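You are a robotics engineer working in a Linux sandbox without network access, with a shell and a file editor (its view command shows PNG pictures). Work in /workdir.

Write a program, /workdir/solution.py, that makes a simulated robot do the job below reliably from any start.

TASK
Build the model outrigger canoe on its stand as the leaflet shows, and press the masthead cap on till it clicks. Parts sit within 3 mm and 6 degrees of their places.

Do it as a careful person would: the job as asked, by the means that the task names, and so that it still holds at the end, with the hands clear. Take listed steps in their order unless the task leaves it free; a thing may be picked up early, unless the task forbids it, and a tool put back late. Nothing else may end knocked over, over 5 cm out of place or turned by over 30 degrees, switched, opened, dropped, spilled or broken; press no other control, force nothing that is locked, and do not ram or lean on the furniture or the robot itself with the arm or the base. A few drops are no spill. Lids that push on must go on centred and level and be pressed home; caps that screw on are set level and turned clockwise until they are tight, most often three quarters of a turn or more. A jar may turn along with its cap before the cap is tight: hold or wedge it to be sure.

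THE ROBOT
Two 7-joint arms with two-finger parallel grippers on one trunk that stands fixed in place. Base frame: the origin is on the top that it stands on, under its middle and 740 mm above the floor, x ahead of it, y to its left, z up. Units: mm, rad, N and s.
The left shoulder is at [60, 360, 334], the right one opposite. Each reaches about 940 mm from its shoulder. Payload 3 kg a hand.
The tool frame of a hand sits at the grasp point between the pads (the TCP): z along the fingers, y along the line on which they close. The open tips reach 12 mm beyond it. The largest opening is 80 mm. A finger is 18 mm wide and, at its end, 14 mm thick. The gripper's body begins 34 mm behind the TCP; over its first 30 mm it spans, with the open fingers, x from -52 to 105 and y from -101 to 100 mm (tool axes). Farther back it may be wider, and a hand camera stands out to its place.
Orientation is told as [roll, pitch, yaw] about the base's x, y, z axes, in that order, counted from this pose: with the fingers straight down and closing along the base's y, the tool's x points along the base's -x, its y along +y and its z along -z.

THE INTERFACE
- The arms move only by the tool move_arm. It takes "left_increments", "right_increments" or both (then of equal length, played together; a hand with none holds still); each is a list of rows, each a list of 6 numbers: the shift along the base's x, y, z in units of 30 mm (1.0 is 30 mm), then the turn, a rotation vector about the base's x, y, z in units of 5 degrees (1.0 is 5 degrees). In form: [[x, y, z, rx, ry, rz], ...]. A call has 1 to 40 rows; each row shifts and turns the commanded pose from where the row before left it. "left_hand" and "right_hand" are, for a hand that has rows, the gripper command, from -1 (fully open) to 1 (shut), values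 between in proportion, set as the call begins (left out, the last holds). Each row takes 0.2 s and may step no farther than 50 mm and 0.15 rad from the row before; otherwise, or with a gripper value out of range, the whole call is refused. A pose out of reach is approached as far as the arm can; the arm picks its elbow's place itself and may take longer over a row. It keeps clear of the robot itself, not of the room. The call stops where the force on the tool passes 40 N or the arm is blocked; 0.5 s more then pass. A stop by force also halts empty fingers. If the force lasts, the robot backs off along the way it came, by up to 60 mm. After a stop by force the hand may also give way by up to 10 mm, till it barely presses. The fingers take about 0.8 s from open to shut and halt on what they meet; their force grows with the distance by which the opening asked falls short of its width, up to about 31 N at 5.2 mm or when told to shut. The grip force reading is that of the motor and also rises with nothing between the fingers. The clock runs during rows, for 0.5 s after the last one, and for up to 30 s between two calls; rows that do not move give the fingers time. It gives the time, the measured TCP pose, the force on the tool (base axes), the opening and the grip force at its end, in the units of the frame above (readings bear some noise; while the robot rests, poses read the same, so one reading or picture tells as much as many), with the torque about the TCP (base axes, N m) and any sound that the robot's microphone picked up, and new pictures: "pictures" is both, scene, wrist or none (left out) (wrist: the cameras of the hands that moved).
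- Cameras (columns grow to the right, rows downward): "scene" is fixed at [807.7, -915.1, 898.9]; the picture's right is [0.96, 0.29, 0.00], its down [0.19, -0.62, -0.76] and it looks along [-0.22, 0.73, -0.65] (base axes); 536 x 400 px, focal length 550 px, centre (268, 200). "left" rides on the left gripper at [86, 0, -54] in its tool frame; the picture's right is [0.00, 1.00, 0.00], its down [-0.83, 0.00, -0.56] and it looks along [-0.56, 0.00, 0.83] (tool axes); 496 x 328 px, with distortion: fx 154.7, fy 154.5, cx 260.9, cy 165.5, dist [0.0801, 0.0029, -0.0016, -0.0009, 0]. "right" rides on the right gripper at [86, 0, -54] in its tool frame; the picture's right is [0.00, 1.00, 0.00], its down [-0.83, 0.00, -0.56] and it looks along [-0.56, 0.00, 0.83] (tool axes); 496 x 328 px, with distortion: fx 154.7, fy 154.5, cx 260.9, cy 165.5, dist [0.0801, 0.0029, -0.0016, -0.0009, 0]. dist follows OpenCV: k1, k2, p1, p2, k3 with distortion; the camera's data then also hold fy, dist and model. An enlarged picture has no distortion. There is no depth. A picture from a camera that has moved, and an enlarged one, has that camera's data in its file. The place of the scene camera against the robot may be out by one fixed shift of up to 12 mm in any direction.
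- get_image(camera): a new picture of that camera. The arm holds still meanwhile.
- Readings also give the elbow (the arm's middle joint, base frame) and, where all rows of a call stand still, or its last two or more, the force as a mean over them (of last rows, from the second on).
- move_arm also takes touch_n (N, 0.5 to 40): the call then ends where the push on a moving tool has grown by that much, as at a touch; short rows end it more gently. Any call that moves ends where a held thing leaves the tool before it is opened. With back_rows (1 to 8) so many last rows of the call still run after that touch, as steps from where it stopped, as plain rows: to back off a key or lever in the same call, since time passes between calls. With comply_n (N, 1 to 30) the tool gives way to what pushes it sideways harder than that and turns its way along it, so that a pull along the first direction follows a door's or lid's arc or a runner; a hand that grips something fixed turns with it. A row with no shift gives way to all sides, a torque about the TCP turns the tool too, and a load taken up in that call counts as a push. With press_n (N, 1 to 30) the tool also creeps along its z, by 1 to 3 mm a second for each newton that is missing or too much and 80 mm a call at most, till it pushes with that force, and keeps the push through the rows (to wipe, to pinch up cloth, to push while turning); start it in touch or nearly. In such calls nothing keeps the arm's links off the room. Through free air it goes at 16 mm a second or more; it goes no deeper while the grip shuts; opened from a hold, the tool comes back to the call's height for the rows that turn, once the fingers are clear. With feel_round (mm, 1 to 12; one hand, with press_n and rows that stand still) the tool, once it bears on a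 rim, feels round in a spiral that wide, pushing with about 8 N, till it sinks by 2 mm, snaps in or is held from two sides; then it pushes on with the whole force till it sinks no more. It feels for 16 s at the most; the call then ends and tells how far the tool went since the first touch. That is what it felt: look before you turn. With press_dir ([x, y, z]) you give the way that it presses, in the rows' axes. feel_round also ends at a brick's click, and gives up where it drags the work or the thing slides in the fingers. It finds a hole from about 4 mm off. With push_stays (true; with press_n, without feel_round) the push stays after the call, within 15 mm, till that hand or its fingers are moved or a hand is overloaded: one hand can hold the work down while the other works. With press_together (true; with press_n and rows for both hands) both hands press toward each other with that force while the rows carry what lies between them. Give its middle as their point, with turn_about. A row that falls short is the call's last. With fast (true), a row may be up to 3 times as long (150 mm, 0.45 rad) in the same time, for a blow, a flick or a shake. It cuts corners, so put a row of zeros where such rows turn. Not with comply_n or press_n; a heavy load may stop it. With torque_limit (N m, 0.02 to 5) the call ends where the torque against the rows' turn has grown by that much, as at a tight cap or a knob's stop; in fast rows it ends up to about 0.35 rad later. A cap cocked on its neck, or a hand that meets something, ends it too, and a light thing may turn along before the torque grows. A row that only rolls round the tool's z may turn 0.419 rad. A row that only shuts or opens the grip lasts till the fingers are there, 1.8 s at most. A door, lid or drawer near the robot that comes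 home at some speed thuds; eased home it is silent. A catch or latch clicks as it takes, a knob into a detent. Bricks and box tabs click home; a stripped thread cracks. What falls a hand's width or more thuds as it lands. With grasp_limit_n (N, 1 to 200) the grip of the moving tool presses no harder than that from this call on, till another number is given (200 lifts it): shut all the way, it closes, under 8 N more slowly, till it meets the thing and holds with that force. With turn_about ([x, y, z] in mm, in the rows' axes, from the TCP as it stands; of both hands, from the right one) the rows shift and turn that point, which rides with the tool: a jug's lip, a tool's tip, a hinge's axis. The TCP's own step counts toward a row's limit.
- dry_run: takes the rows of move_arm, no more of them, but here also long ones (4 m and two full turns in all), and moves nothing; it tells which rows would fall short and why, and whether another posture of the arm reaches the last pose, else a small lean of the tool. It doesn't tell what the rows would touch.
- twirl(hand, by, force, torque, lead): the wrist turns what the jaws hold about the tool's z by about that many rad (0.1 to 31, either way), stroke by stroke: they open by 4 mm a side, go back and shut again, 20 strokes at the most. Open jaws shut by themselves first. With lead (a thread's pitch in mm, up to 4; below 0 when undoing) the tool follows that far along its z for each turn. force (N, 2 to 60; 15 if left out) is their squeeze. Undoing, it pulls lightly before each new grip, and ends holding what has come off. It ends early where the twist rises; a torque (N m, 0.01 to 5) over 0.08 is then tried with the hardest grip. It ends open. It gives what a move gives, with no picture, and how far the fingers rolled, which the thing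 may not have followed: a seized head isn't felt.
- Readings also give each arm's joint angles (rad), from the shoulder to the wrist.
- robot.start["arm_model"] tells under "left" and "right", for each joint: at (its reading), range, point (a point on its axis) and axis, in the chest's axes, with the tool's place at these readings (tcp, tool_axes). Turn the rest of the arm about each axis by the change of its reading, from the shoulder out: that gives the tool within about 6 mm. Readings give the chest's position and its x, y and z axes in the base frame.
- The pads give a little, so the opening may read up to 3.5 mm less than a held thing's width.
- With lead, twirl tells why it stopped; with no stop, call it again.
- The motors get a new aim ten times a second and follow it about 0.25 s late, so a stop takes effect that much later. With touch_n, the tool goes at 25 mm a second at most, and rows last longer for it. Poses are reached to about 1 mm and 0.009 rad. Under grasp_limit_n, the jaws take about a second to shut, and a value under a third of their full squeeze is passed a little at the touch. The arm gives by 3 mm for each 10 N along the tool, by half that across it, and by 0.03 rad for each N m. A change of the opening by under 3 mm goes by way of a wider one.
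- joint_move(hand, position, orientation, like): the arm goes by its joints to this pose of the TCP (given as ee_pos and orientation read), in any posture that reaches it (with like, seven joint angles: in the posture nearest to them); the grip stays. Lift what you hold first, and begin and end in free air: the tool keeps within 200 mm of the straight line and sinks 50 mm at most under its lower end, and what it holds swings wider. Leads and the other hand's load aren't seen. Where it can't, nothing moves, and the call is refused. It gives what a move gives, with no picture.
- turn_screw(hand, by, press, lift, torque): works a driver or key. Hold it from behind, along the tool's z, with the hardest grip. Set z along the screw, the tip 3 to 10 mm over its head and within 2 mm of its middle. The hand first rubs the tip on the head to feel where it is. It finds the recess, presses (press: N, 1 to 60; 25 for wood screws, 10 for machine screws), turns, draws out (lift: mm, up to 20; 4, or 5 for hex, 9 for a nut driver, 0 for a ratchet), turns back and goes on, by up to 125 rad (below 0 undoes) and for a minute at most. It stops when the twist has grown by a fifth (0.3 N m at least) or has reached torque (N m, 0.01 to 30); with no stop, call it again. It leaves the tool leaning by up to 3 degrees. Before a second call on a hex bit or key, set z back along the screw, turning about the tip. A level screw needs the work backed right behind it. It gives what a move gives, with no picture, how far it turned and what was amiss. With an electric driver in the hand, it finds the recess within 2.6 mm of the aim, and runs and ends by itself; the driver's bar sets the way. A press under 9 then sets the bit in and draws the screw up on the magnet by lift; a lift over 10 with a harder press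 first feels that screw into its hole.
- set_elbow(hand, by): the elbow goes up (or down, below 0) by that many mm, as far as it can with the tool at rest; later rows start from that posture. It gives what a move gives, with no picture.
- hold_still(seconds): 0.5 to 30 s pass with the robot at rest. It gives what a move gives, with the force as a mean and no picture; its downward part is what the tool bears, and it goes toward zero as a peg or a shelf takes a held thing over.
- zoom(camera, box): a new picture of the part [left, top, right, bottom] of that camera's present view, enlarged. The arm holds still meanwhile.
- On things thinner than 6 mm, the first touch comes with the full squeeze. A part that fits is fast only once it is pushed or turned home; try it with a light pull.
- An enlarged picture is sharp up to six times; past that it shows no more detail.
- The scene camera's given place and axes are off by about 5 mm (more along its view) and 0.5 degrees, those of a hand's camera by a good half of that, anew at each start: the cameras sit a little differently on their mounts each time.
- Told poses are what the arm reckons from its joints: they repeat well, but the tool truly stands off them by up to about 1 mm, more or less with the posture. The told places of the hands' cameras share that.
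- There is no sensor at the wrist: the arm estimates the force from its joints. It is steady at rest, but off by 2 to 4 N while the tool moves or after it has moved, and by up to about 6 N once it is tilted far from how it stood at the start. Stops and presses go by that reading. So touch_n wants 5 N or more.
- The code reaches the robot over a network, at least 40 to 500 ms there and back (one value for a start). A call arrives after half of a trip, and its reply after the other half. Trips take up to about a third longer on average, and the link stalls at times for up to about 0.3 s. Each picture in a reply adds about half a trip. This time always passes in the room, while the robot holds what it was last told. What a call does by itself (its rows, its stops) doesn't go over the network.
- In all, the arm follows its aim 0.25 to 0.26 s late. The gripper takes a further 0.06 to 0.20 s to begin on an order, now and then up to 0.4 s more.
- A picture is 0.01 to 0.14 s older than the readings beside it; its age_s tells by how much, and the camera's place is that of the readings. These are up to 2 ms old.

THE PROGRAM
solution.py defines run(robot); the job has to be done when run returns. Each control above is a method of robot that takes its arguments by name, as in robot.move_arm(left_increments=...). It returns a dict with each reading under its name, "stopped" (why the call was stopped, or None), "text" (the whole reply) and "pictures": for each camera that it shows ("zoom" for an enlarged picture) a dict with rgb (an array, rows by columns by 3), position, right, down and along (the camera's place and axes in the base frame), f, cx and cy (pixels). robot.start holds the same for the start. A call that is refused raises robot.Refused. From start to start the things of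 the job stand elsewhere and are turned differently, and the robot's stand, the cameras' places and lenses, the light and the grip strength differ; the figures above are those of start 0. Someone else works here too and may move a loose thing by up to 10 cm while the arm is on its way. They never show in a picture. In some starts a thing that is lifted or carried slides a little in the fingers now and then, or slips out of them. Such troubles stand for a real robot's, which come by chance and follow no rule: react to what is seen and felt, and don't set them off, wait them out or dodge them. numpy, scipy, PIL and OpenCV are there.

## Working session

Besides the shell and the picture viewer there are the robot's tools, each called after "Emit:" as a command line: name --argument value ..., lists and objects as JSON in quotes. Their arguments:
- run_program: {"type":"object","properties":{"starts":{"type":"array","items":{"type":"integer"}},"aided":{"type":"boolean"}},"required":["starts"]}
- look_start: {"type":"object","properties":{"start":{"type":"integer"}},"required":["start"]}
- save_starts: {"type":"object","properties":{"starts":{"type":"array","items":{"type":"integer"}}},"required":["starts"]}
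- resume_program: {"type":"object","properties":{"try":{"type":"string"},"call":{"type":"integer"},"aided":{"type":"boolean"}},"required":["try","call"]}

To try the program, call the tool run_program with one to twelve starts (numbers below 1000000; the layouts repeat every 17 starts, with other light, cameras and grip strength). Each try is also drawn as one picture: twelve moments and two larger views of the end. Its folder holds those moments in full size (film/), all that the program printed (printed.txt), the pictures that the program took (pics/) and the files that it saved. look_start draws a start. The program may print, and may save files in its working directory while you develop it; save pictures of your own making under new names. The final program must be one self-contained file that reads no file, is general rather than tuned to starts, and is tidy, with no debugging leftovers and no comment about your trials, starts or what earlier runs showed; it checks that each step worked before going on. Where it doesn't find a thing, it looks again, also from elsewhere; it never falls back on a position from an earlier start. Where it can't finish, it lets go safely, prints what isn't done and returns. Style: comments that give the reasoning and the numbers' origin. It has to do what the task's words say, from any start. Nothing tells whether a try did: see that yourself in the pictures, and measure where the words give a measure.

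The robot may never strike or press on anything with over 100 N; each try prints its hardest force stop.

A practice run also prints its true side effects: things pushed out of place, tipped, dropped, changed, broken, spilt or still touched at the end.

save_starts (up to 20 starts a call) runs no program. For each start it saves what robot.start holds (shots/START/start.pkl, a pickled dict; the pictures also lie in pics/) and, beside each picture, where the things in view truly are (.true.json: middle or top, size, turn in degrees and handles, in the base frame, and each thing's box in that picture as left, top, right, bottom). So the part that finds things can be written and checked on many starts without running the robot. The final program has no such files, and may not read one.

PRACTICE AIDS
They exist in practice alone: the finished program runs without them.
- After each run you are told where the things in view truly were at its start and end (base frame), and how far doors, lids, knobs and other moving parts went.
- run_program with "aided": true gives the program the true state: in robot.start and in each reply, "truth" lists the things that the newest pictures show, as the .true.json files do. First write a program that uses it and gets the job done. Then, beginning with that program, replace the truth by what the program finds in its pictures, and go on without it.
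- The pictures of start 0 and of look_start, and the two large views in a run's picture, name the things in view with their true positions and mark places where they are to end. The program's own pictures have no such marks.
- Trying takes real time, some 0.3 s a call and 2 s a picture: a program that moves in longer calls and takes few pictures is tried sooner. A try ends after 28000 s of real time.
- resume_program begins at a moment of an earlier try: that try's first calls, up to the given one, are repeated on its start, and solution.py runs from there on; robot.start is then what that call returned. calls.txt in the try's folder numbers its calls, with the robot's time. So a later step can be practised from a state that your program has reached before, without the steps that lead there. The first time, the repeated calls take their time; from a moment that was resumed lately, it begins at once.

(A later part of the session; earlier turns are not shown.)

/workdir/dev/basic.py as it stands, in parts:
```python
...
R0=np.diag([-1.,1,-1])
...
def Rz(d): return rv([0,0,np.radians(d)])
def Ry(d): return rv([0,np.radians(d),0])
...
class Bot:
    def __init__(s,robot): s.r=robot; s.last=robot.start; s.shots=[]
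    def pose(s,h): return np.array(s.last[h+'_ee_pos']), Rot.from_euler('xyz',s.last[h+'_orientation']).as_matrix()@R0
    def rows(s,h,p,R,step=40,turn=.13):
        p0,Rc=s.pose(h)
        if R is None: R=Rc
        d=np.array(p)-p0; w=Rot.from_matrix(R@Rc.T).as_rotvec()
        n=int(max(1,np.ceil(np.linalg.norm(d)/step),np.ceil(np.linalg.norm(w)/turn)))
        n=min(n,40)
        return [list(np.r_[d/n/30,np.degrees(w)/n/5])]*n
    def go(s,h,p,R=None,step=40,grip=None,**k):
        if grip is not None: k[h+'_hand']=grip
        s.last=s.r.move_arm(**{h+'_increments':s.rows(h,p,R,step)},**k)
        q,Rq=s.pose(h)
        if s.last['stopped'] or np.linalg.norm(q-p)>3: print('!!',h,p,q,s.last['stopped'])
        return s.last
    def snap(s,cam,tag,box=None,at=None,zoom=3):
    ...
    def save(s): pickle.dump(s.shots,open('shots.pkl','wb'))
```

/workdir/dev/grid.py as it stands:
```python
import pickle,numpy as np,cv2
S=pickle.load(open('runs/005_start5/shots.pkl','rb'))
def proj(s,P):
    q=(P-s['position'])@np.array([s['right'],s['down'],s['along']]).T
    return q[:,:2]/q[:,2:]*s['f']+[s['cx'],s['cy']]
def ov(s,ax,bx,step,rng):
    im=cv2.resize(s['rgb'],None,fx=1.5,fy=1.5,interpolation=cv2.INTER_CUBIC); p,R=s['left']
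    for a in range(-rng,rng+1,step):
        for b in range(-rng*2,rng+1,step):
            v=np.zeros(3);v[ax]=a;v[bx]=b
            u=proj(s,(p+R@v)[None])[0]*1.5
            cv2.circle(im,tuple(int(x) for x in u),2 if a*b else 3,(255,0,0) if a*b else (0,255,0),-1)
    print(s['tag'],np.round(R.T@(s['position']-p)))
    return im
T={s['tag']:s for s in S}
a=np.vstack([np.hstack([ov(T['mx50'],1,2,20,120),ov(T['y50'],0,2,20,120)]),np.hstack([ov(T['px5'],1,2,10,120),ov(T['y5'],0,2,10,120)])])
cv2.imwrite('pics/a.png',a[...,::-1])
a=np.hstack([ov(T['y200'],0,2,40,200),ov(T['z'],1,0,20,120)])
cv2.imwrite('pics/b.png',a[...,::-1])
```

View /workdir/pics/a.png

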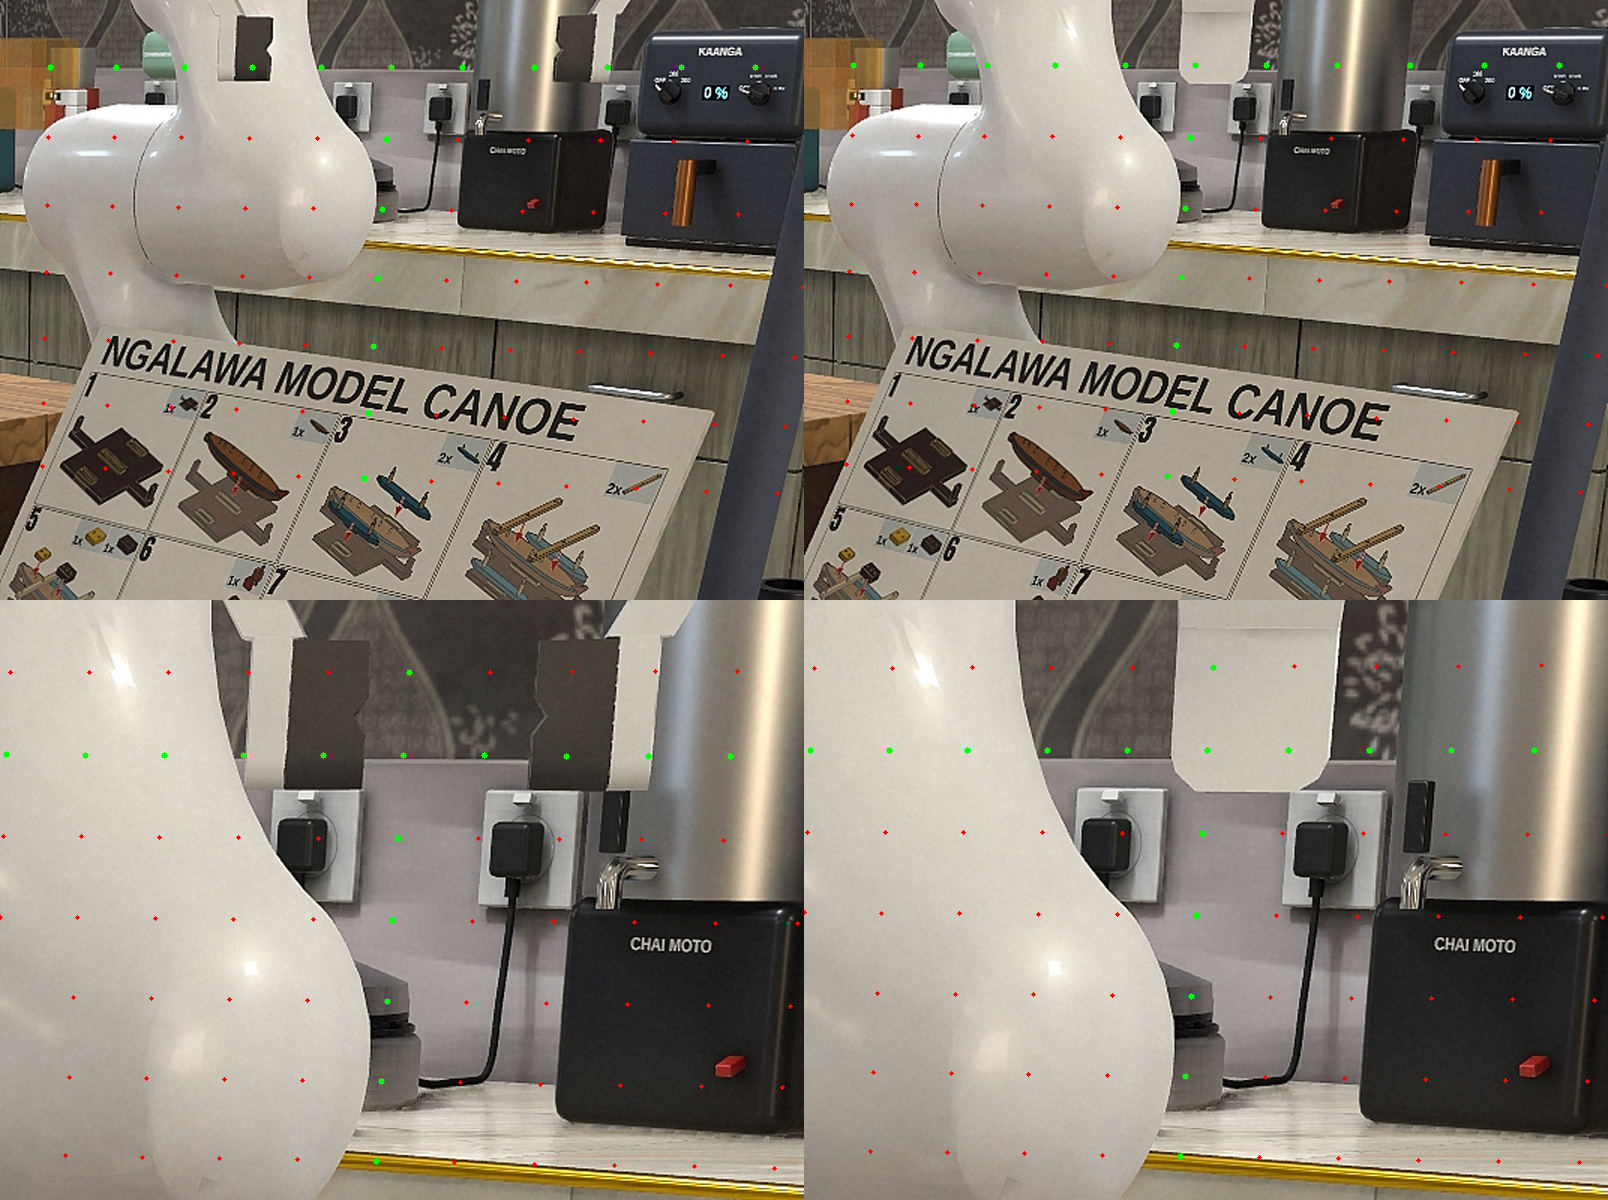

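View /workdir/pics/b.png

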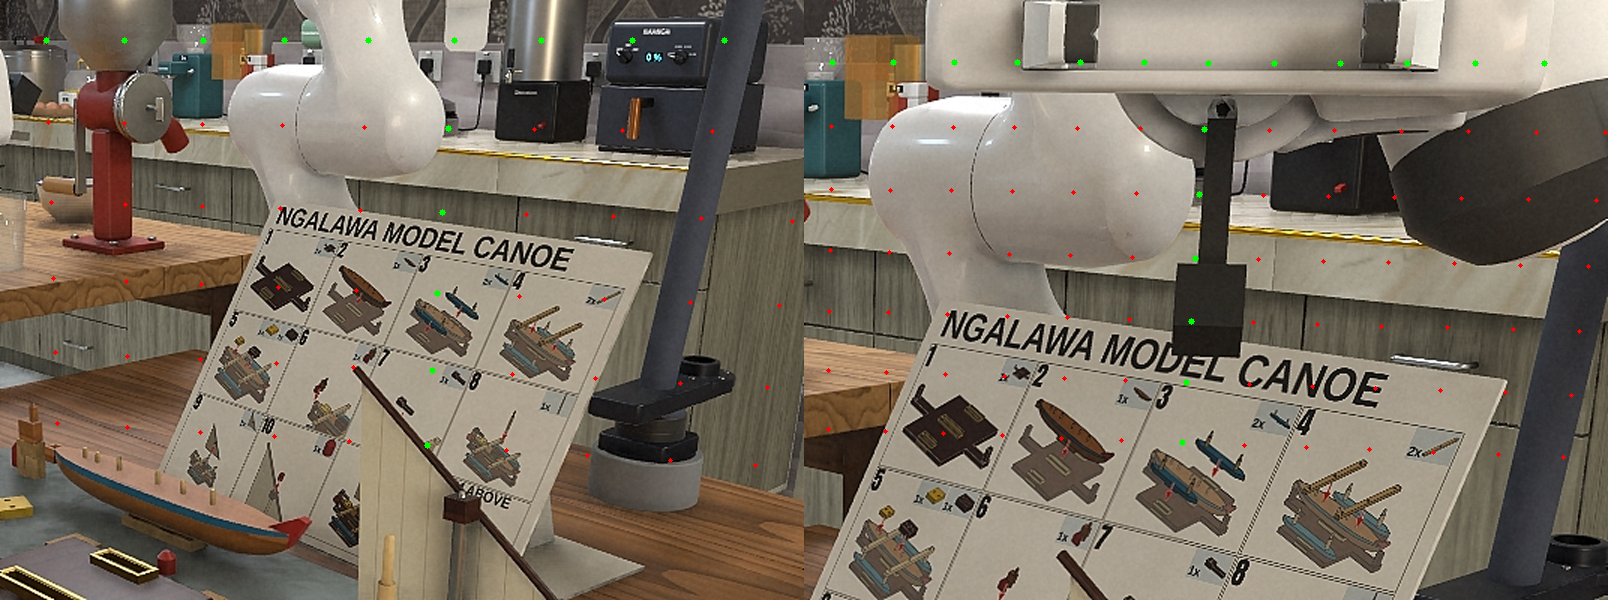

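```bash
cd /workdir; python3 - <<'E'
import re
s=open('dev/basic.py').read()
s=s.replace("s.shots=[]\n","s.shots=[]; s.cmd={h:s.pose(h) for h in ('left','right')}\n",1)
s=s.replace("        p0,Rc=s.pose(h)\n","        p0,Rc=s.cmd[h]\n").replace("        n=min(n,40)\n","        n=min(n,40); s.cmd[h]=(np.array(p,float),R)\n")
s=s.replace("        if s.last['stopped'] or np.linalg.norm(q-p)>3: print('!!',h,p,q,s.last['stopped'])\n","        if s.last['stopped'] or np.linalg.norm(q-p)>3: print('!!',h,p,q,s.last['stopped']); s.cmd[h]=(q,Rq)\n")
s+='''    def over(s,h,tag,at,yaw=0,height=150,zooms=(6,),back=0):
        R=Rz(yaw)@R0; C=np.array([at[0],at[1],height])+R[:,0]*back
        s.go(h,C-R@[86,0,-54],R)
        for z in zooms: s.snap(h,tag+str(z),at=at,zoom=z)
'''
open('dev/basic.py','w').write(s)
E
cat > solution.py <<'E'
import sys; sys.path.insert(0,'/workdir/dev')
from basic import *
def run(robot):
    b=Bot(robot); t0=time.time()
    C=robot.start['pictures']['scene']['position']
    p=np.array([720,10,170.])
    d=C-p; az=np.degrees(np.arctan2(d[1],d[0])); el=np.degrees(np.arcsin(d[2]/np.linalg.norm(d)))
    V=Rz(az)@Ry(-el)
    b.go('right',[500,-520,300],R0)
    b.go('left',p+[0,0,120],R0)
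    for tag,yaw,grip in (('mx',0,-1),('y',-90,-1),('px',-180,0.5)):
        r=b.go('left',p,V@Rz(yaw)@R0,grip=grip)
        for z,zo in ((50,2.6),(30,5)):
            b.snap('scene',f'{tag}{z}',at=p+V@[0,0,z],zoom=zo)
        b.snap('scene',f'{tag}all',at=p+V@[0,0,150],zoom=1.4)
    b.go('left',p,V@Rz(-90)@R0,grip=-1)
    b.go('left',p,V@R0,grip=-1)
    b.go('left',p+[0,0,130],R0)
    B=np.array([555,-140,0.])
    for yaw in (0,-90,90): 
        b.go('left',[610,-100,260],R0)
        b.over('left',f'stand{yaw}_',B+[55,0,30],yaw,220,(1.6,3),back=30)
    b.go('left',[610,-100,300],R0)
    b.over('left','sail',B+[-112,245,120],0,300,(2,6))
    b.over('left','mast',B+[70,332,100],0,280,(3,),back=60)
    b.over('left','float',[705,170,40],0,250,(2.5,5),back=10)
    b.go('left',[500,450,350],R0)
    b.over('right','rudder',B+[-130,-275,70],0,180,(3,6))
    b.over('right','block',[431,-507,25],0,170)
    b.over('right','seat',[502,-333,21],0,150)
    b.over('right','tiller',B+[130,-159,30],0,140,(3,6))
    b.over('right','boom',B+[70,-280,28],90,170,(2,5))
    b.over('right','boomb',B+[70,-280,28],0,200,(1.5,),back=60)
    for y in (-190,-120,-57,10,80): b.over('right',f'hull{y}_',B+[-120,y,55],0,190 if y<0 else 250,(1.3,5))
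    for yaw in (0,-90,90): 
        b.go('right',[610,-160,260],R0)
        b.over('right',f'rstand{yaw}_',B+[55,0,30],yaw,220,(1.6,3),back=30)
    b.save()
E
```

```text
(no output)
```

Emit:
run_program --starts '[5]' --aided true

```text
start 5: the program ran to its end; ended at 130 s after 81 calls; force stops 0; side effects: none; picture: runs/007_start5/film.png
truly, at the start (base frame, mm): canoe hull middle [435.0, -197.0, 42.0], turned 90.0 degrees; outrigger float middle [392.0, 143.0, 41.0], turned -88.0 degrees; cross boom middle [625.0, -395.0, 24.0], turned 180.0 degrees; outrigger float middle [705.0, 170.0, 41.0], turned 101.0 degrees; cross boom middle [625.0, -445.0, 24.0], turned 180.0 degrees; mast block middle [431.0, -507.0, 19.0], turned 100.0 degrees; stern seat middle [502.0, -333.0, 17.0], turned -111.0 degrees; canoe rudder middle [425.0, -415.0, 51.0], turned 90.0 degrees; canoe tiller middle [685.0, -299.0, 26.0], turned 90.0 degrees; canoe mast middle [625.0, 192.0, 93.0], turned 90.0 degrees; lateen sail middle [437.0, 105.0, 112.0], turned 90.0 degrees; masthead cap middle [488.0, -137.0, 21.0], turned -19.0 degrees; model stand middle [610.0, -140.0, 33.0], turned 90.0 degrees; canoe work board middle [555.0, -140.0, 66.0], turned 90.0 degrees; canoe leaflet middle [250.0, -118.0, 133.0], turned 85.0 degrees
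truly, at the end (base frame, mm): canoe hull middle [435.0, -197.0, 42.0], turned 90.0 degrees; outrigger float middle [392.0, 143.0, 41.0], turned -88.0 degrees; cross boom middle [625.0, -395.0, 24.0], turned 180.0 degrees; outrigger float middle [705.0, 170.0, 41.0], turned 101.0 degrees; cross boom middle [625.0, -445.0, 24.0], turned 180.0 degrees; mast block middle [431.0, -507.0, 19.0], turned 100.0 degrees; stern seat middle [502.0, -333.0, 17.0], turned -111.0 degrees; canoe rudder middle [425.0, -415.0, 51.0], turned 90.0 degrees; canoe tiller middle [685.0, -299.0, 26.0], turned 90.0 degrees; canoe mast middle [625.0, 192.0, 93.0], turned 90.0 degrees; lateen sail middle [437.0, 105.0, 112.0], turned 90.0 degrees; masthead cap middle [488.0, -137.0, 21.0], turned -19.0 degrees; model stand middle [610.0, -140.0, 33.0], turned 90.0 degrees; canoe work board middle [555.0, -140.0, 66.0], turned 90.0 degrees; canoe leaflet middle [250.0, -118.0, 133.0], turned 85.0 degrees
```

```bash
cd /workdir; sed -i 's/005_start5/007_start5/; s/px5/px30/; s/y5'"'"'/y30'"'"'/; /^a=np.hstack/,$d' dev/grid.py; cat >> dev/grid.py <<'E'
cv2.imwrite('pics/b.png',np.hstack([ov(T['yall'],0,2,40,200),ov(T['mxall'],1,2,40,200)])[...,::-1])
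E
python3 dev/grid.py
```

```text
mx50 [-765.   -1.   -1.]
y50 [  1. 765.   1.]
px30 [766.  -2.   1.]
y30 [  1. 765.   1.]
yall [  1. 765.   1.]
mxall [-765.   -1.   -1.]
```

View /workdir/pics/a.png

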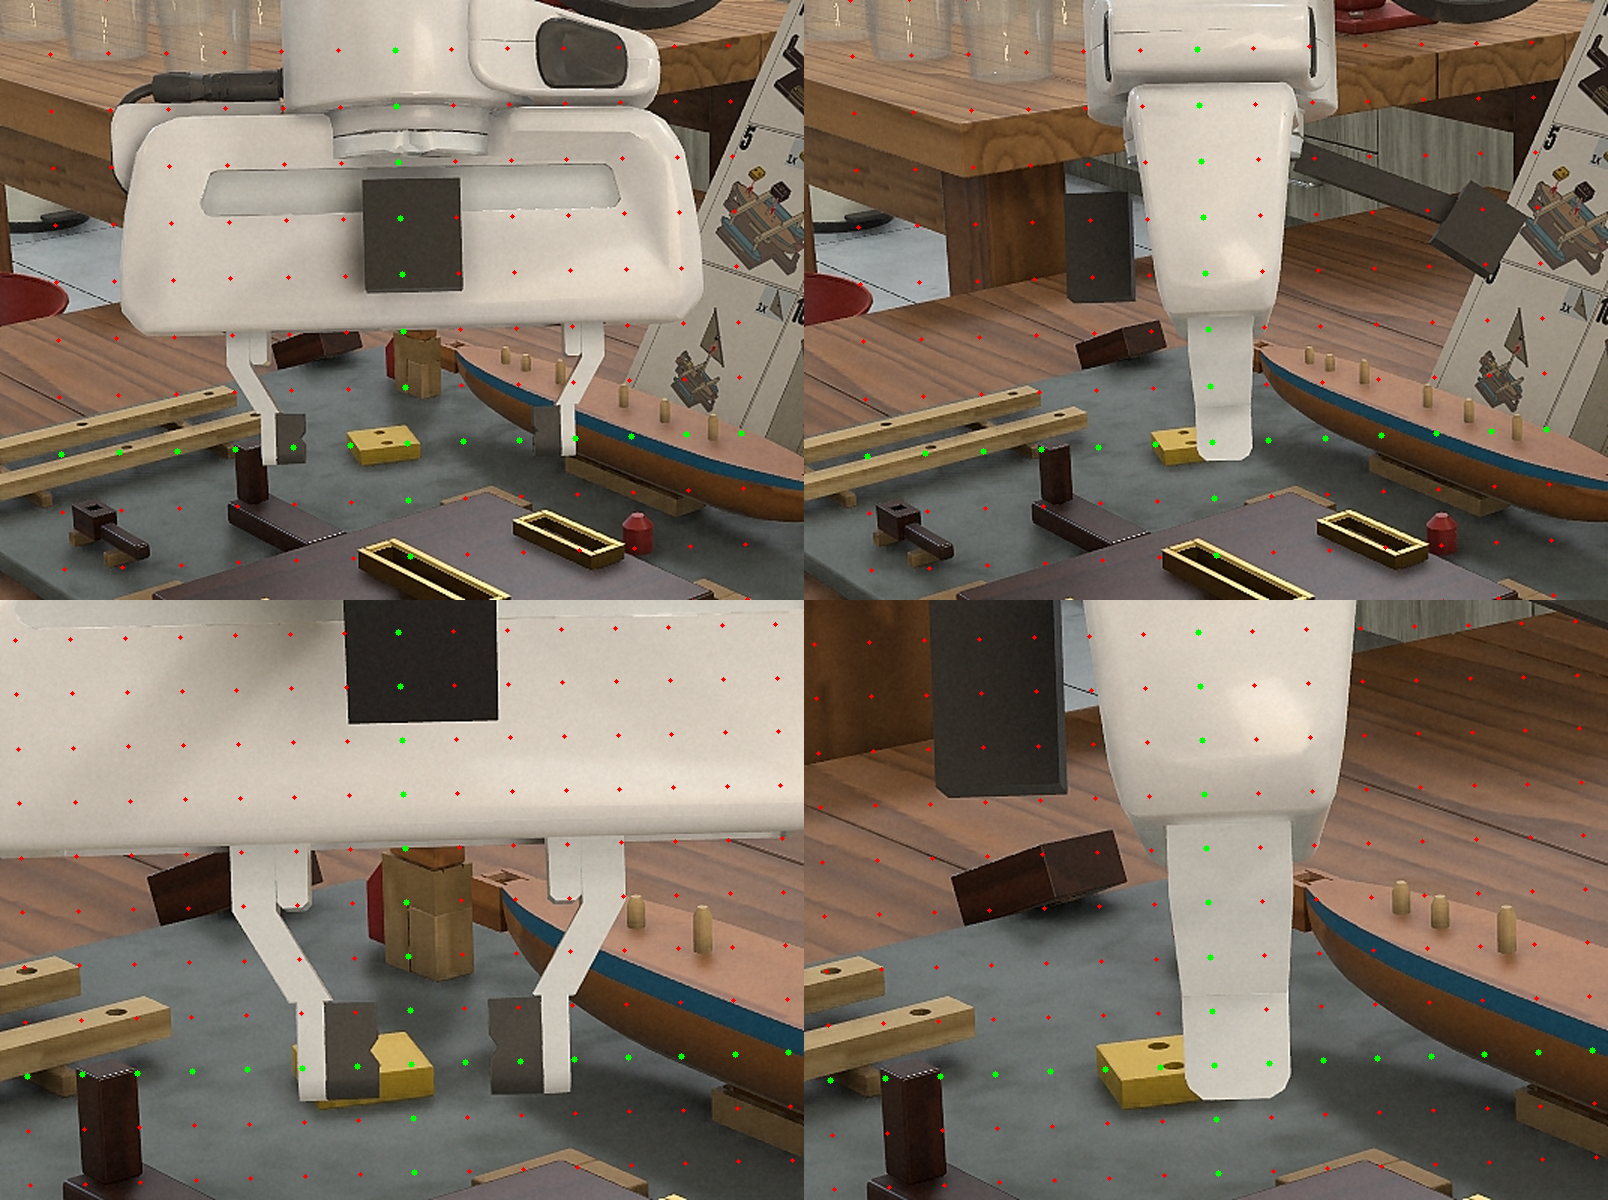

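View /workdir/pics/b.png

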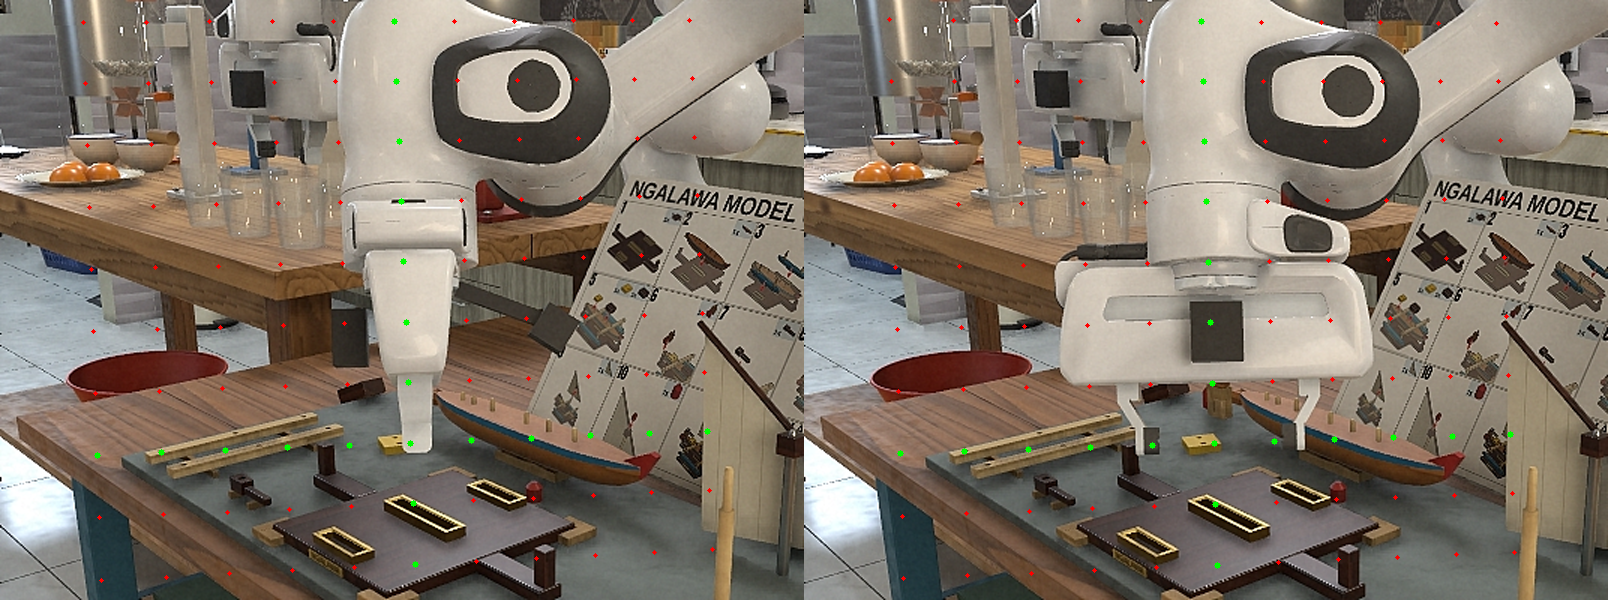

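```bash
cd /workdir; cat > dev/ba.py <<'E'
# feature-based hand-eye calibration on saved shots (dev only)
import pickle,numpy as np,cv2,sys,itertools
from scipy.optimize import least_squares
from scipy.spatial.transform import Rotation as Rot
def axes(s): 
    return Rot.from_matrix(np.array([s['right'],s['down'],s['along']]).T).as_matrix()
def calibrate(S,cam):
    S=[s for s in S if s['cam']==cam and s['box'] and s['f']<600]
    sift=cv2.SIFT_create(contrastThreshold=0.02)
    F=[sift.detectAndCompute(cv2.cvtColor(s['rgb'],cv2.COLOR_RGB2GRAY),None) for s in S]
    M=[]
    def rays(s,u): return np.c_[(u+.25-[s['cx'],s['cy']])/s['f'],np.ones(len(u))]
    def res(x,a,b,ra,rb):
        dR=Rot.from_rotvec(x[3:]/100).as_matrix(); A,B=axes(a),axes(b)
        ca,cb=a['position']+A@x[:3],b['position']+B@x[:3]
        da,db=ra@(A@dR).T,rb@(B@dR).T
        n=np.cross(da,db); nn=np.linalg.norm(n,axis=1)
        t=(np.cross(cb-ca,db)*n).sum(1)/nn**2
        return n@(cb-ca)/nn, ca+da*t[:,None]
    for i,j in itertools.combinations(range(len(S)),2):
        if not 30<np.linalg.norm(S[i]['position']-S[j]['position'])<250: continue
        m=[a for a,b in cv2.BFMatcher().knnMatch(F[i][1],F[j][1],k=2) if a.distance<.75*b.distance]
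        if len(m)<5: continue
        ra=rays(S[i],np.array([F[i][0][a.queryIdx].pt for a in m])); rb=rays(S[j],np.array([F[j][0][a.trainIdx].pt for a in m]))
        r,P=res(np.zeros(6),S[i],S[j],ra,rb); ok=(abs(r)<10)&(P[:,2]>-40)&(P[:,2]<120)
        if ok.sum()>4: M.append((S[i],S[j],ra[ok],rb[ok]))
    x=np.zeros(6)
    for sc in (2,.5,.2):
        o=least_squares(lambda x:np.concatenate([res(x,*m)[0] for m in M]+[x/10]),x,loss='cauchy',f_scale=sc); x=o.x
    print(cam,len(o.fun),np.median(abs(o.fun)),x.round(2))
    return x
if __name__=='__main__':
    S=pickle.load(open(sys.argv[1],'rb'))
    for c in('left','right'): calibrate(S,c)
    for s in S[9::8]:
        p,R=s['left'] if s['cam']=='left' else s['right_pose']; print((R.T@(s['position']-p)).round(1),(R.T@s['along']).round(3))
E
python3 dev/ba.py runs/007_start5/shots.pkl
cat > dev/ortho.py <<'E'
import pickle,numpy as np,cv2
def proj(s,P):
    q=(P-s['position'])@np.array([s['right'],s['down'],s['along']]).T
    return q[...,:2]/q[...,2:]*s['f']+[s['cx']-.5,s['cy']-.5]
def ortho(s,o,a,b,ra,rb,sc,grid=10,gamma=.7):
    u=np.arange(ra[0]*sc,ra[1]*sc)/sc; v=np.arange(rb[0]*sc,rb[1]*sc)/sc
    P=np.array(o)+u[None,:,None]*np.array(a)+v[:,None,None]*np.array(b)
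    m=proj(s,P).astype('f4'); im=cv2.remap(s['rgb'],m[...,0],m[...,1],cv2.INTER_CUBIC)
    im=(255*(im/255.)**gamma).astype('u1')
    for i in range(-400,400,grid):
        x=int(round((i-ra[0])*sc)); y=int(round((i-rb[0])*sc))
        cv2.putText(im,str(i),(x-8,10),0,.35,(255,255,255)); cv2.putText(im,str(i),(0,y+3),0,.35,(255,255,255))
        for j in range(-400,400,grid):
            cv2.drawMarker(im,(x,int(round((j-rb[0])*sc))),(0,255,0),cv2.MARKER_CROSS,4)
    return im
def sheet(rows,name='pics/a.png'):
    R=[]
    for r in rows:
        h=max(i.shape[0] for i in r); R.append(np.hstack([np.pad(i,((0,h-i.shape[0]),(0,0),(0,0))) for i in r]))
    w=max(r.shape[1] for r in R)
    cv2.imwrite(name,np.vstack([np.pad(r,((0,0),(0,w-r.shape[1]),(0,0))) for r in R])[...,::-1])
E
python3 - <<'E'
import sys; sys.path.insert(0,'dev')
from ortho import *
from ba import *
S=pickle.load(open('runs/007_start5/shots.pkl','rb'))
for c in ('left','right'):
    x=calibrate(S,c)
    for s in S:
        if s['cam']==c:
            A=axes(s); s['position']=s['position']+A@x[:3]; s['right'],s['down'],s['along']=(A@Rot.from_rotvec(x[3:]/100).as_matrix()).T
pickle.dump(S,open('dev/s7.pkl','wb'))
T={s['tag']:s for s in S}; B=np.array([555,-140,0.]); Y=[0,1,0];X=[1,0,0]
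sheet([[ortho(T['rstand0_1.6'],B+[55,0,32],Y,X,(-170,170),(-110,110),3),ortho(T['rstand90_3'],B+[55,0,32],Y,X,(-55,55),(-20,100),5)],
[ortho(T['rudder6'],B+[-130,-275,72],Y,X,(-25,25),(-15,15),8),ortho(T['tiller6'],B+[130,-159,32],Y,X,(-35,35),(-15,15),8),ortho(T['seat6'],[502,-333,21],[np.cos(-1.937),np.sin(-1.937),0],[np.sin(-1.937),-np.cos(-1.937),0],(-25,25),(-20,20),8)],
[ortho(T['boom2'],B+[70,-255,28],X,[0,-1,0],(-100,100),(-15,15),8)]])
E
```

```text
left 107 0.028817866155289182 [ 0.21 36.27  0.42  7.13  6.15  5.25]
right 389 0.33883995894512037 [-0.05  3.69  0.25  0.2   0.13 -0.08]
[ 86.4   0.1 -50.4] [-0.562  0.002  0.827]
[ 86.6  -0.1 -52. ] [-0.564  0.002  0.826]
[ 86.4   0.  -54.6] [-0.564  0.     0.826]
[ 86.6  -0.3 -54.5] [-0.562  0.003  0.827]
[ 85.7  -0.8 -55.1] [-0.562  0.002  0.827]
left 107 0.028817866155289182 [ 0.21 36.27  0.42  7.13  6.15  5.25]
right 389 0.33883995894512037 [-0.05  3.69  0.25  0.2   0.13 -0.08]
```

View /workdir/pics/a.png

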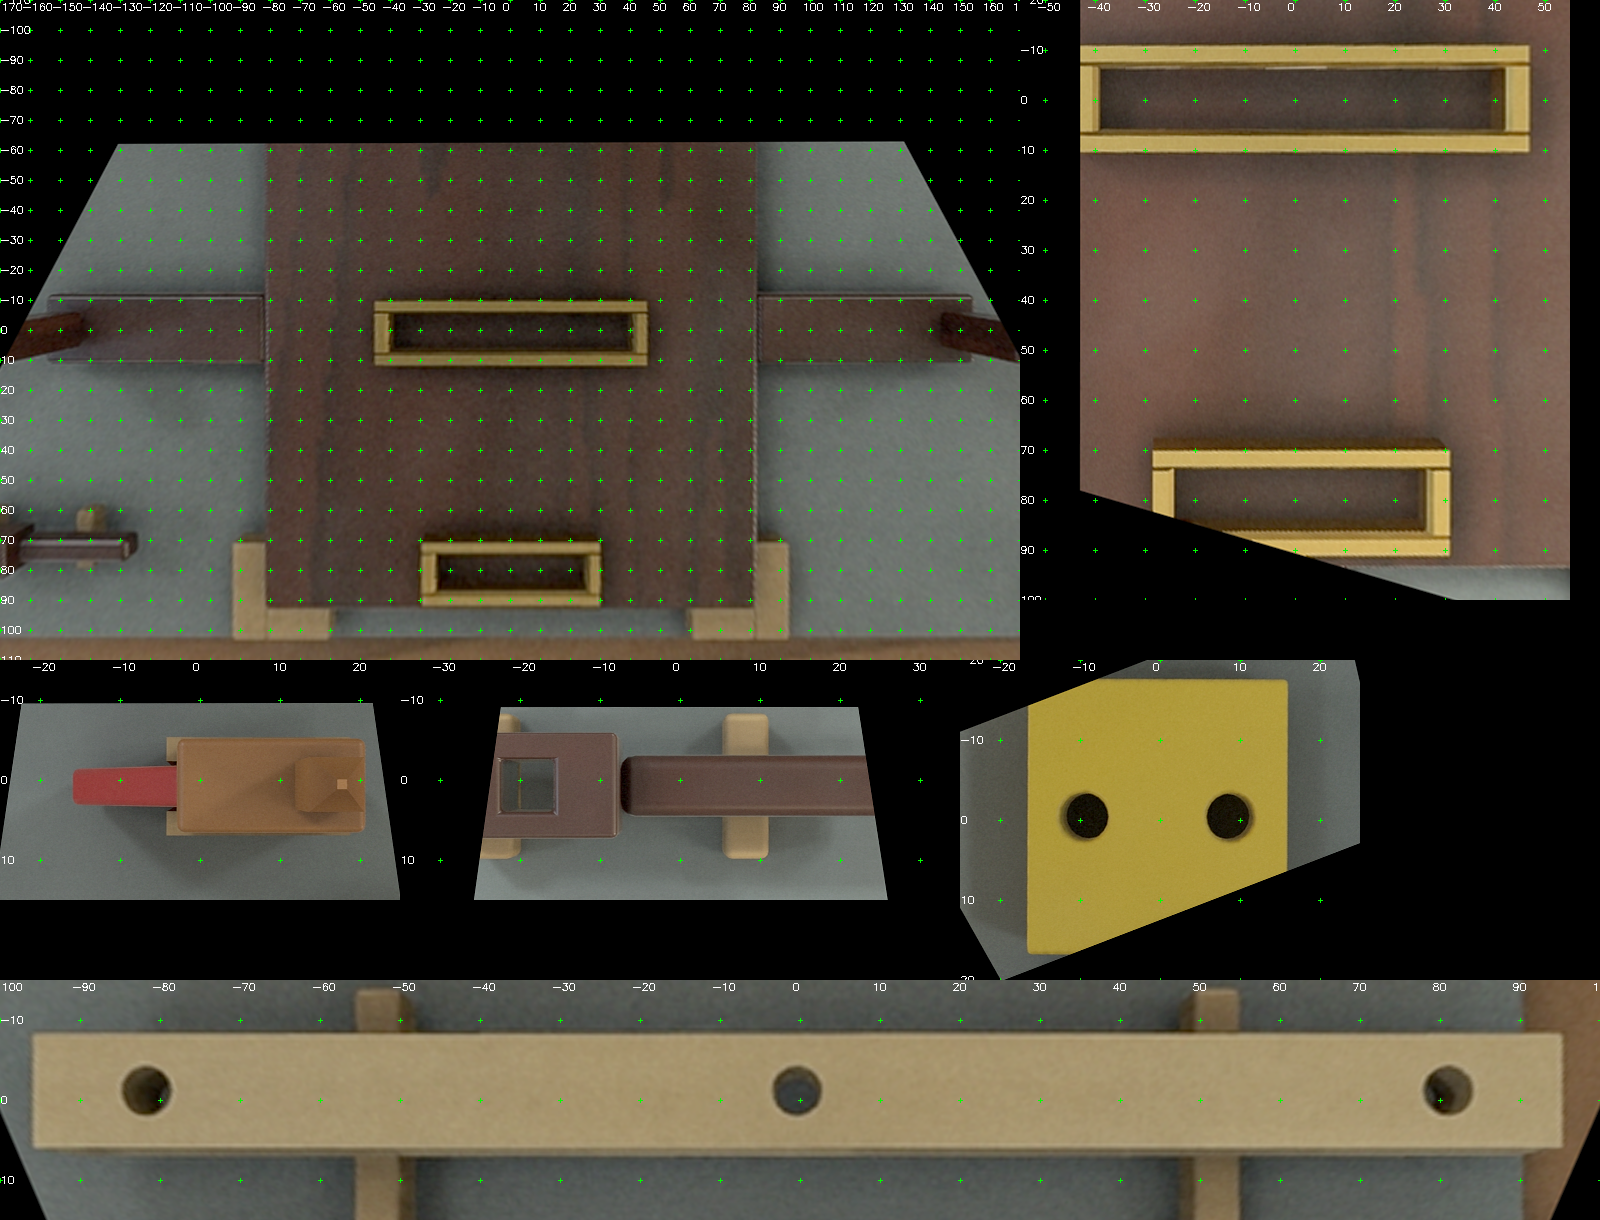

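```bash
cd /workdir; python3 - <<'E'
import pickle,numpy as np
S=pickle.load(open('runs/007_start5/shots.pkl','rb'))
for s in S[9:34]:
    p,R=s['left'] if s['cam']=='left' else s['right_pose']; print(s['tag'],p,s['position'],(R.T@(s['position']-p)).round(1))
for k in range(0,17,3):
    st=pickle.load(open(f'shots/{k}/start.pkl','rb'))
    print([((st['pictures'][h]['position']-st[h+'_ee_pos']).round(1),st['pictures'][h]['along']) for h in('left','right')])
E
```

```text
stand0_1.6 [ 666.2 -139.8  167.1] [ 579.9 -139.8  217.7] [ 86.4   0.1 -50.4]
stand0_3 [ 666.2 -139.8  167.1] [ 579.9 -139.7  217.7] [ 86.4   0.2 -50.4]
stand-90_1.6 [ 610.5 -196.   166.1] [ 609.8 -110.   218.2] [ 86.2  -0.5 -51.8]
stand-90_3 [ 610.5 -196.   166.1] [ 609.8 -109.9  218.4] [ 86.3  -0.5 -52. ]
stand90_1.6 [610.8 -84.  166. ] [ 610.4 -170.5  218.4] [ 86.7   1.  -52.1]
stand90_3 [610.8 -84.  166. ] [ 610.4 -170.5  218.4] [ 86.7   1.  -52.1]
sail2 [528.9 106.  245.5] [442.7 105.5 297.6] [ 85.9  -0.5 -52.5]
sail6 [528.9 106.  245.5] [442.7 105.3 297.7] [ 85.9  -0.7 -52.6]
mast3 [651.  192.8 225.5] [564.4 192.8 277.5] [ 86.6  -0.1 -52. ]
float2.5 [781.8 170.1 195.6] [695.1 170.1 248. ] [ 86.8   0.1 -52.3]
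float5 [781.8 170.1 195.6] [695.1 170.1 248.1] [ 86.8   0.1 -52.4]
rudder3 [ 510.2 -414.7  125.2] [ 423.2 -415.1  180.4] [ 87.   -0.5 -55.2]
rudder6 [ 510.2 -414.7  125.2] [ 423.3 -415.1  180.5] [ 86.9  -0.5 -55.3]
block6 [ 516.5 -506.9  116.1] [ 430.1 -507.7  170.4] [ 86.4  -0.5 -54.3]
seat6 [ 587.5 -333.7   96. ] [ 501.1 -334.1  150.2] [ 86.3  -0.4 -54.4]
tiller3 [ 769.7 -300.1   85.9] [ 683.4 -299.9  140.6] [ 86.4   0.2 -54.5]
tiller6 [ 769.7 -300.1   85.9] [ 683.4 -300.1  140.7] [ 86.4   0.  -54.6]
boom2 [ 625.1 -333.9  115.4] [ 624.5 -420.7  169.9] [ 86.5   0.3 -55. ]
boom5 [ 625.1 -333.9  115.4] [ 624.5 -420.7  170. ] [ 86.5   0.3 -55.1]
boomb1.5 [ 651.3 -419.7  145.3] [ 564.7 -420.6  200.2] [ 86.6  -0.8 -54.9]
hull-190_1.3 [ 521.1 -329.4  136.1] [ 435.1 -330.1  190.4] [ 85.7  -0.5 -54.7]
hull-190_5 [ 521.1 -329.4  136.1] [ 435.2 -330.2  190.4] [ 85.6  -0.6 -54.7]
hull-120_1.3 [ 520.9 -260.6  135.6] [ 434.3 -260.8  190.2] [ 86.6   0.1 -54.6]
hull-120_5 [ 520.9 -260.6  135.6] [ 434.3 -260.8  190.1] [ 86.6   0.1 -54.5]
hull-57_1.3 [ 520.7 -197.5  135.8] [ 434.1 -197.9  190.3] [ 86.6  -0.3 -54.5]
[(array([-86.1,   0.2,  52.2]), array([ 5.623e-01,  3.000e-04, -8.270e-01])), (array([-86.1,   0.6,  54.9]), array([ 0.5624,  0.0009, -0.8269]))]
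[(array([-86.3,   0.3,  53.1]), array([ 5.625e-01,  7.000e-04, -8.268e-01])), (array([-86.3,  -0.5,  54.6]), array([ 5.628e-01, -1.000e-04, -8.266e-01]))]
[(array([-86.3,   0.1,  52.7]), array([ 0.562 , -0.0009, -0.8271])), (array([-86.4,  -0.4,  54.9]), array([ 5.614e-01,  3.000e-04, -8.276e-01]))]
[(array([-86.2,  -0.1,  52.7]), array([ 0.562 ,  0.0016, -0.8271])), (array([-86. ,   0.3,  54.6]), array([ 0.5624,  0.0018, -0.8269]))]
[(array([-86. ,  -0.1,  52. ]), array([ 5.637e-01, -6.000e-04, -8.260e-01])), (array([-86.1,   0.1,  54.8]), array([ 0.5625, -0.0016, -0.8268]))]
[(array([-86.1,   0.1,  52.7]), array([ 5.618e-01,  3.000e-04, -8.274e-01])), (array([-86.7,  -0.4,  54.6]), array([ 5.627e-01, -7.000e-04, -8.266e-01]))]
```

```bash
cd /workdir; python3 - <<'E'
import sys; sys.path.insert(0,'dev')
from ortho import *
S=pickle.load(open('runs/007_start5/shots.pkl','rb'))
T={s['tag']:s for s in S}; T.update({s['tag']:s for s in pickle.load(open('dev/s7.pkl','rb')) if s['cam']=='right'})
B=np.array([555,-140,0.]); Y=[0,1,0];X=[1,0,0]
sheet([[ortho(T['sail6'],B+[-115,250,132],Y,X,(-25,25),(-18,15),8),ortho(T['hull-190_5'],B+[-120,-60,58],Y,X,(-165,-95),(-15,15),8),T['block6']['rgb']],
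[ortho(T['hull-57_1.3'],B+[-120,-60,56],Y,X,(-175,175),(-30,30),4)]])
E
```

```text
(no output)
```

View /workdir/pics/a.png

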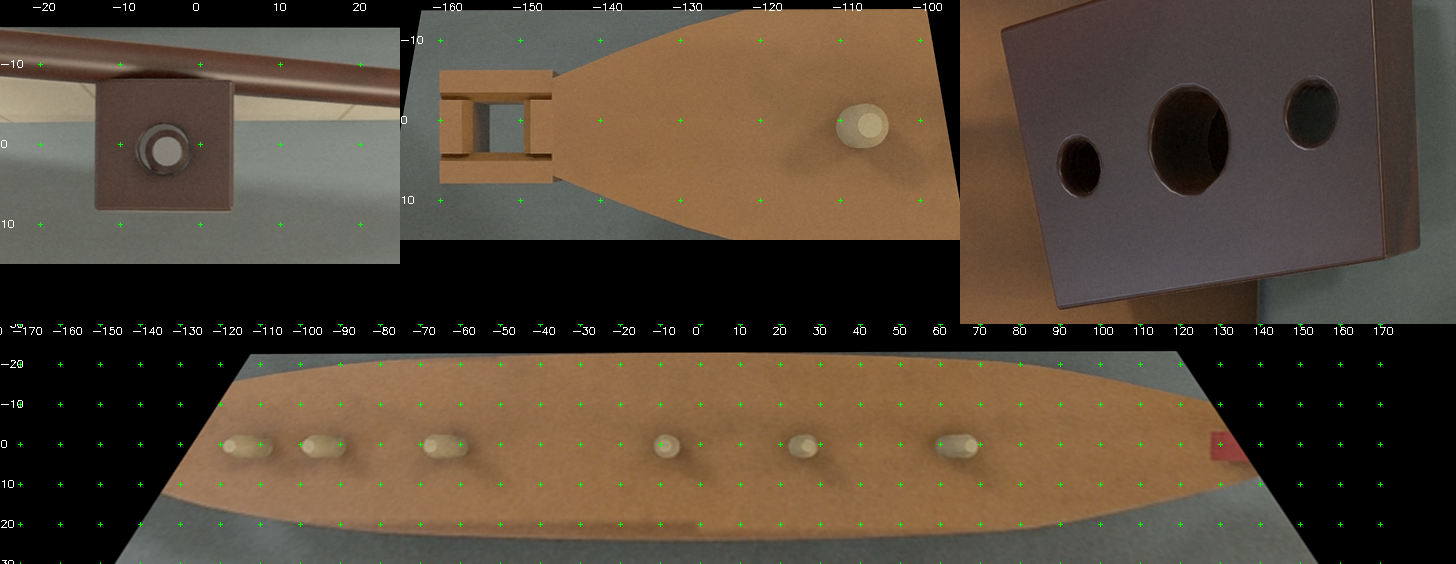

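```bash
cd /workdir; cat > solution.py <<'E'
import sys; sys.path.insert(0,'/workdir/dev')
from basic import *
def run(robot):
    b=Bot(robot)
    C=robot.start['pictures']['scene']['position']
    B=np.array([555,-140,0.])
    def still(h,n=3,**k): b.last=robot.move_arm(**{h+'_increments':[[0]*6]*n},**k); return b.last
    def show(h,name,at,yaw,gap,zooms,p,dz=0):
        at=np.array(at,float); R=Rz(yaw)@R0; up=np.r_[at[:2],270]; g=1-gap/40
        b.go(h,up,R,grip=g); b.go(h,at+[0,0,30],R); b.go(h,at,R,step=6); f0=still(h)[h+'_force']
        r=still(h,6,**{h+'_hand':1}); print(name,'gap',r[h+'_finger_gap'],r[h+'_grip_force'],f0,r[h+'_force'],r[h+'_ee_pos'])
        b.go(h,at+[0,0,40],R,step=5); r=still(h); print('   ',r[h+'_finger_gap'],r[h+'_force']); b.snap(h,name+'_own'); b.snap(h,name+'_ownz',at=at+[0,0,30],zoom=3)
        b.go(h,up,R,step=25)
        p=np.array(p,float); d=C-p; az=np.degrees(np.arctan2(d[1],d[0])); el=np.degrees(np.arcsin(d[2]/np.linalg.norm(d))); V=Rz(az)@Ry(-el)
        b.go(h,p+[0,0,80],V@R0,step=25)
        for tag,Q in (('y',Rz(-90)),('mx',np.eye(3)),('z',Ry(-55))):
            b.go(h,p,V@Q@R0,step=25); still(h)
            for zo,dx in zooms: b.snap('scene',f'{name}_{tag}_{zo}_{dx}',at=p+V@Q@R0@[dx if tag=='y' else 0,0,dz],zoom=zo) if (dx==0 or tag=='y') else 0
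        b.go(h,p+[0,0,80],V@R0,step=25); b.go(h,up,R,step=25); b.go(h,at+[0,0,40],R,step=25); b.go(h,at+[0,0,.5],R,step=4,touch_n=8)
        still(h,4,**{h+'_hand':g}); b.go(h,up,R)
    b.go('left',[480,480,330],R0)
    P=[720,10,170]
    show('right','rudder',B+[-130,-267,70],90,34,[(6,0)],P,18)
    show('right','tiller',B+[130,-178,31],90,34,[(6,0)],P,5)
    show('right','seat',[502,-333,26],69,54,[(6,0)],P,5)
    show('right','boom',B+[70,-255,31],0,34,[(2.6,0),(6,0)],P,5)
    show('right','hull',B+[-120,-60,58],90,66,[(1.6,0),(5,0),(5,-120),(5,120)],P,18)
    b.go('right',[500,-520,300],R0)
    P=[800,140,230]
    show('left','mast',B+[70,332,150],0,34,[(1.8,0),(5,0)],P,55)
    show('left','float',[705,170,36],101+0,40,[(2.2,0),(5,0),(5,60)],P,0) if 0 else 0
    show('left','cap',[488,-137,32],0,34,[(6,0)],P,10)
    b.save()
E
```

```text
(no output)
```

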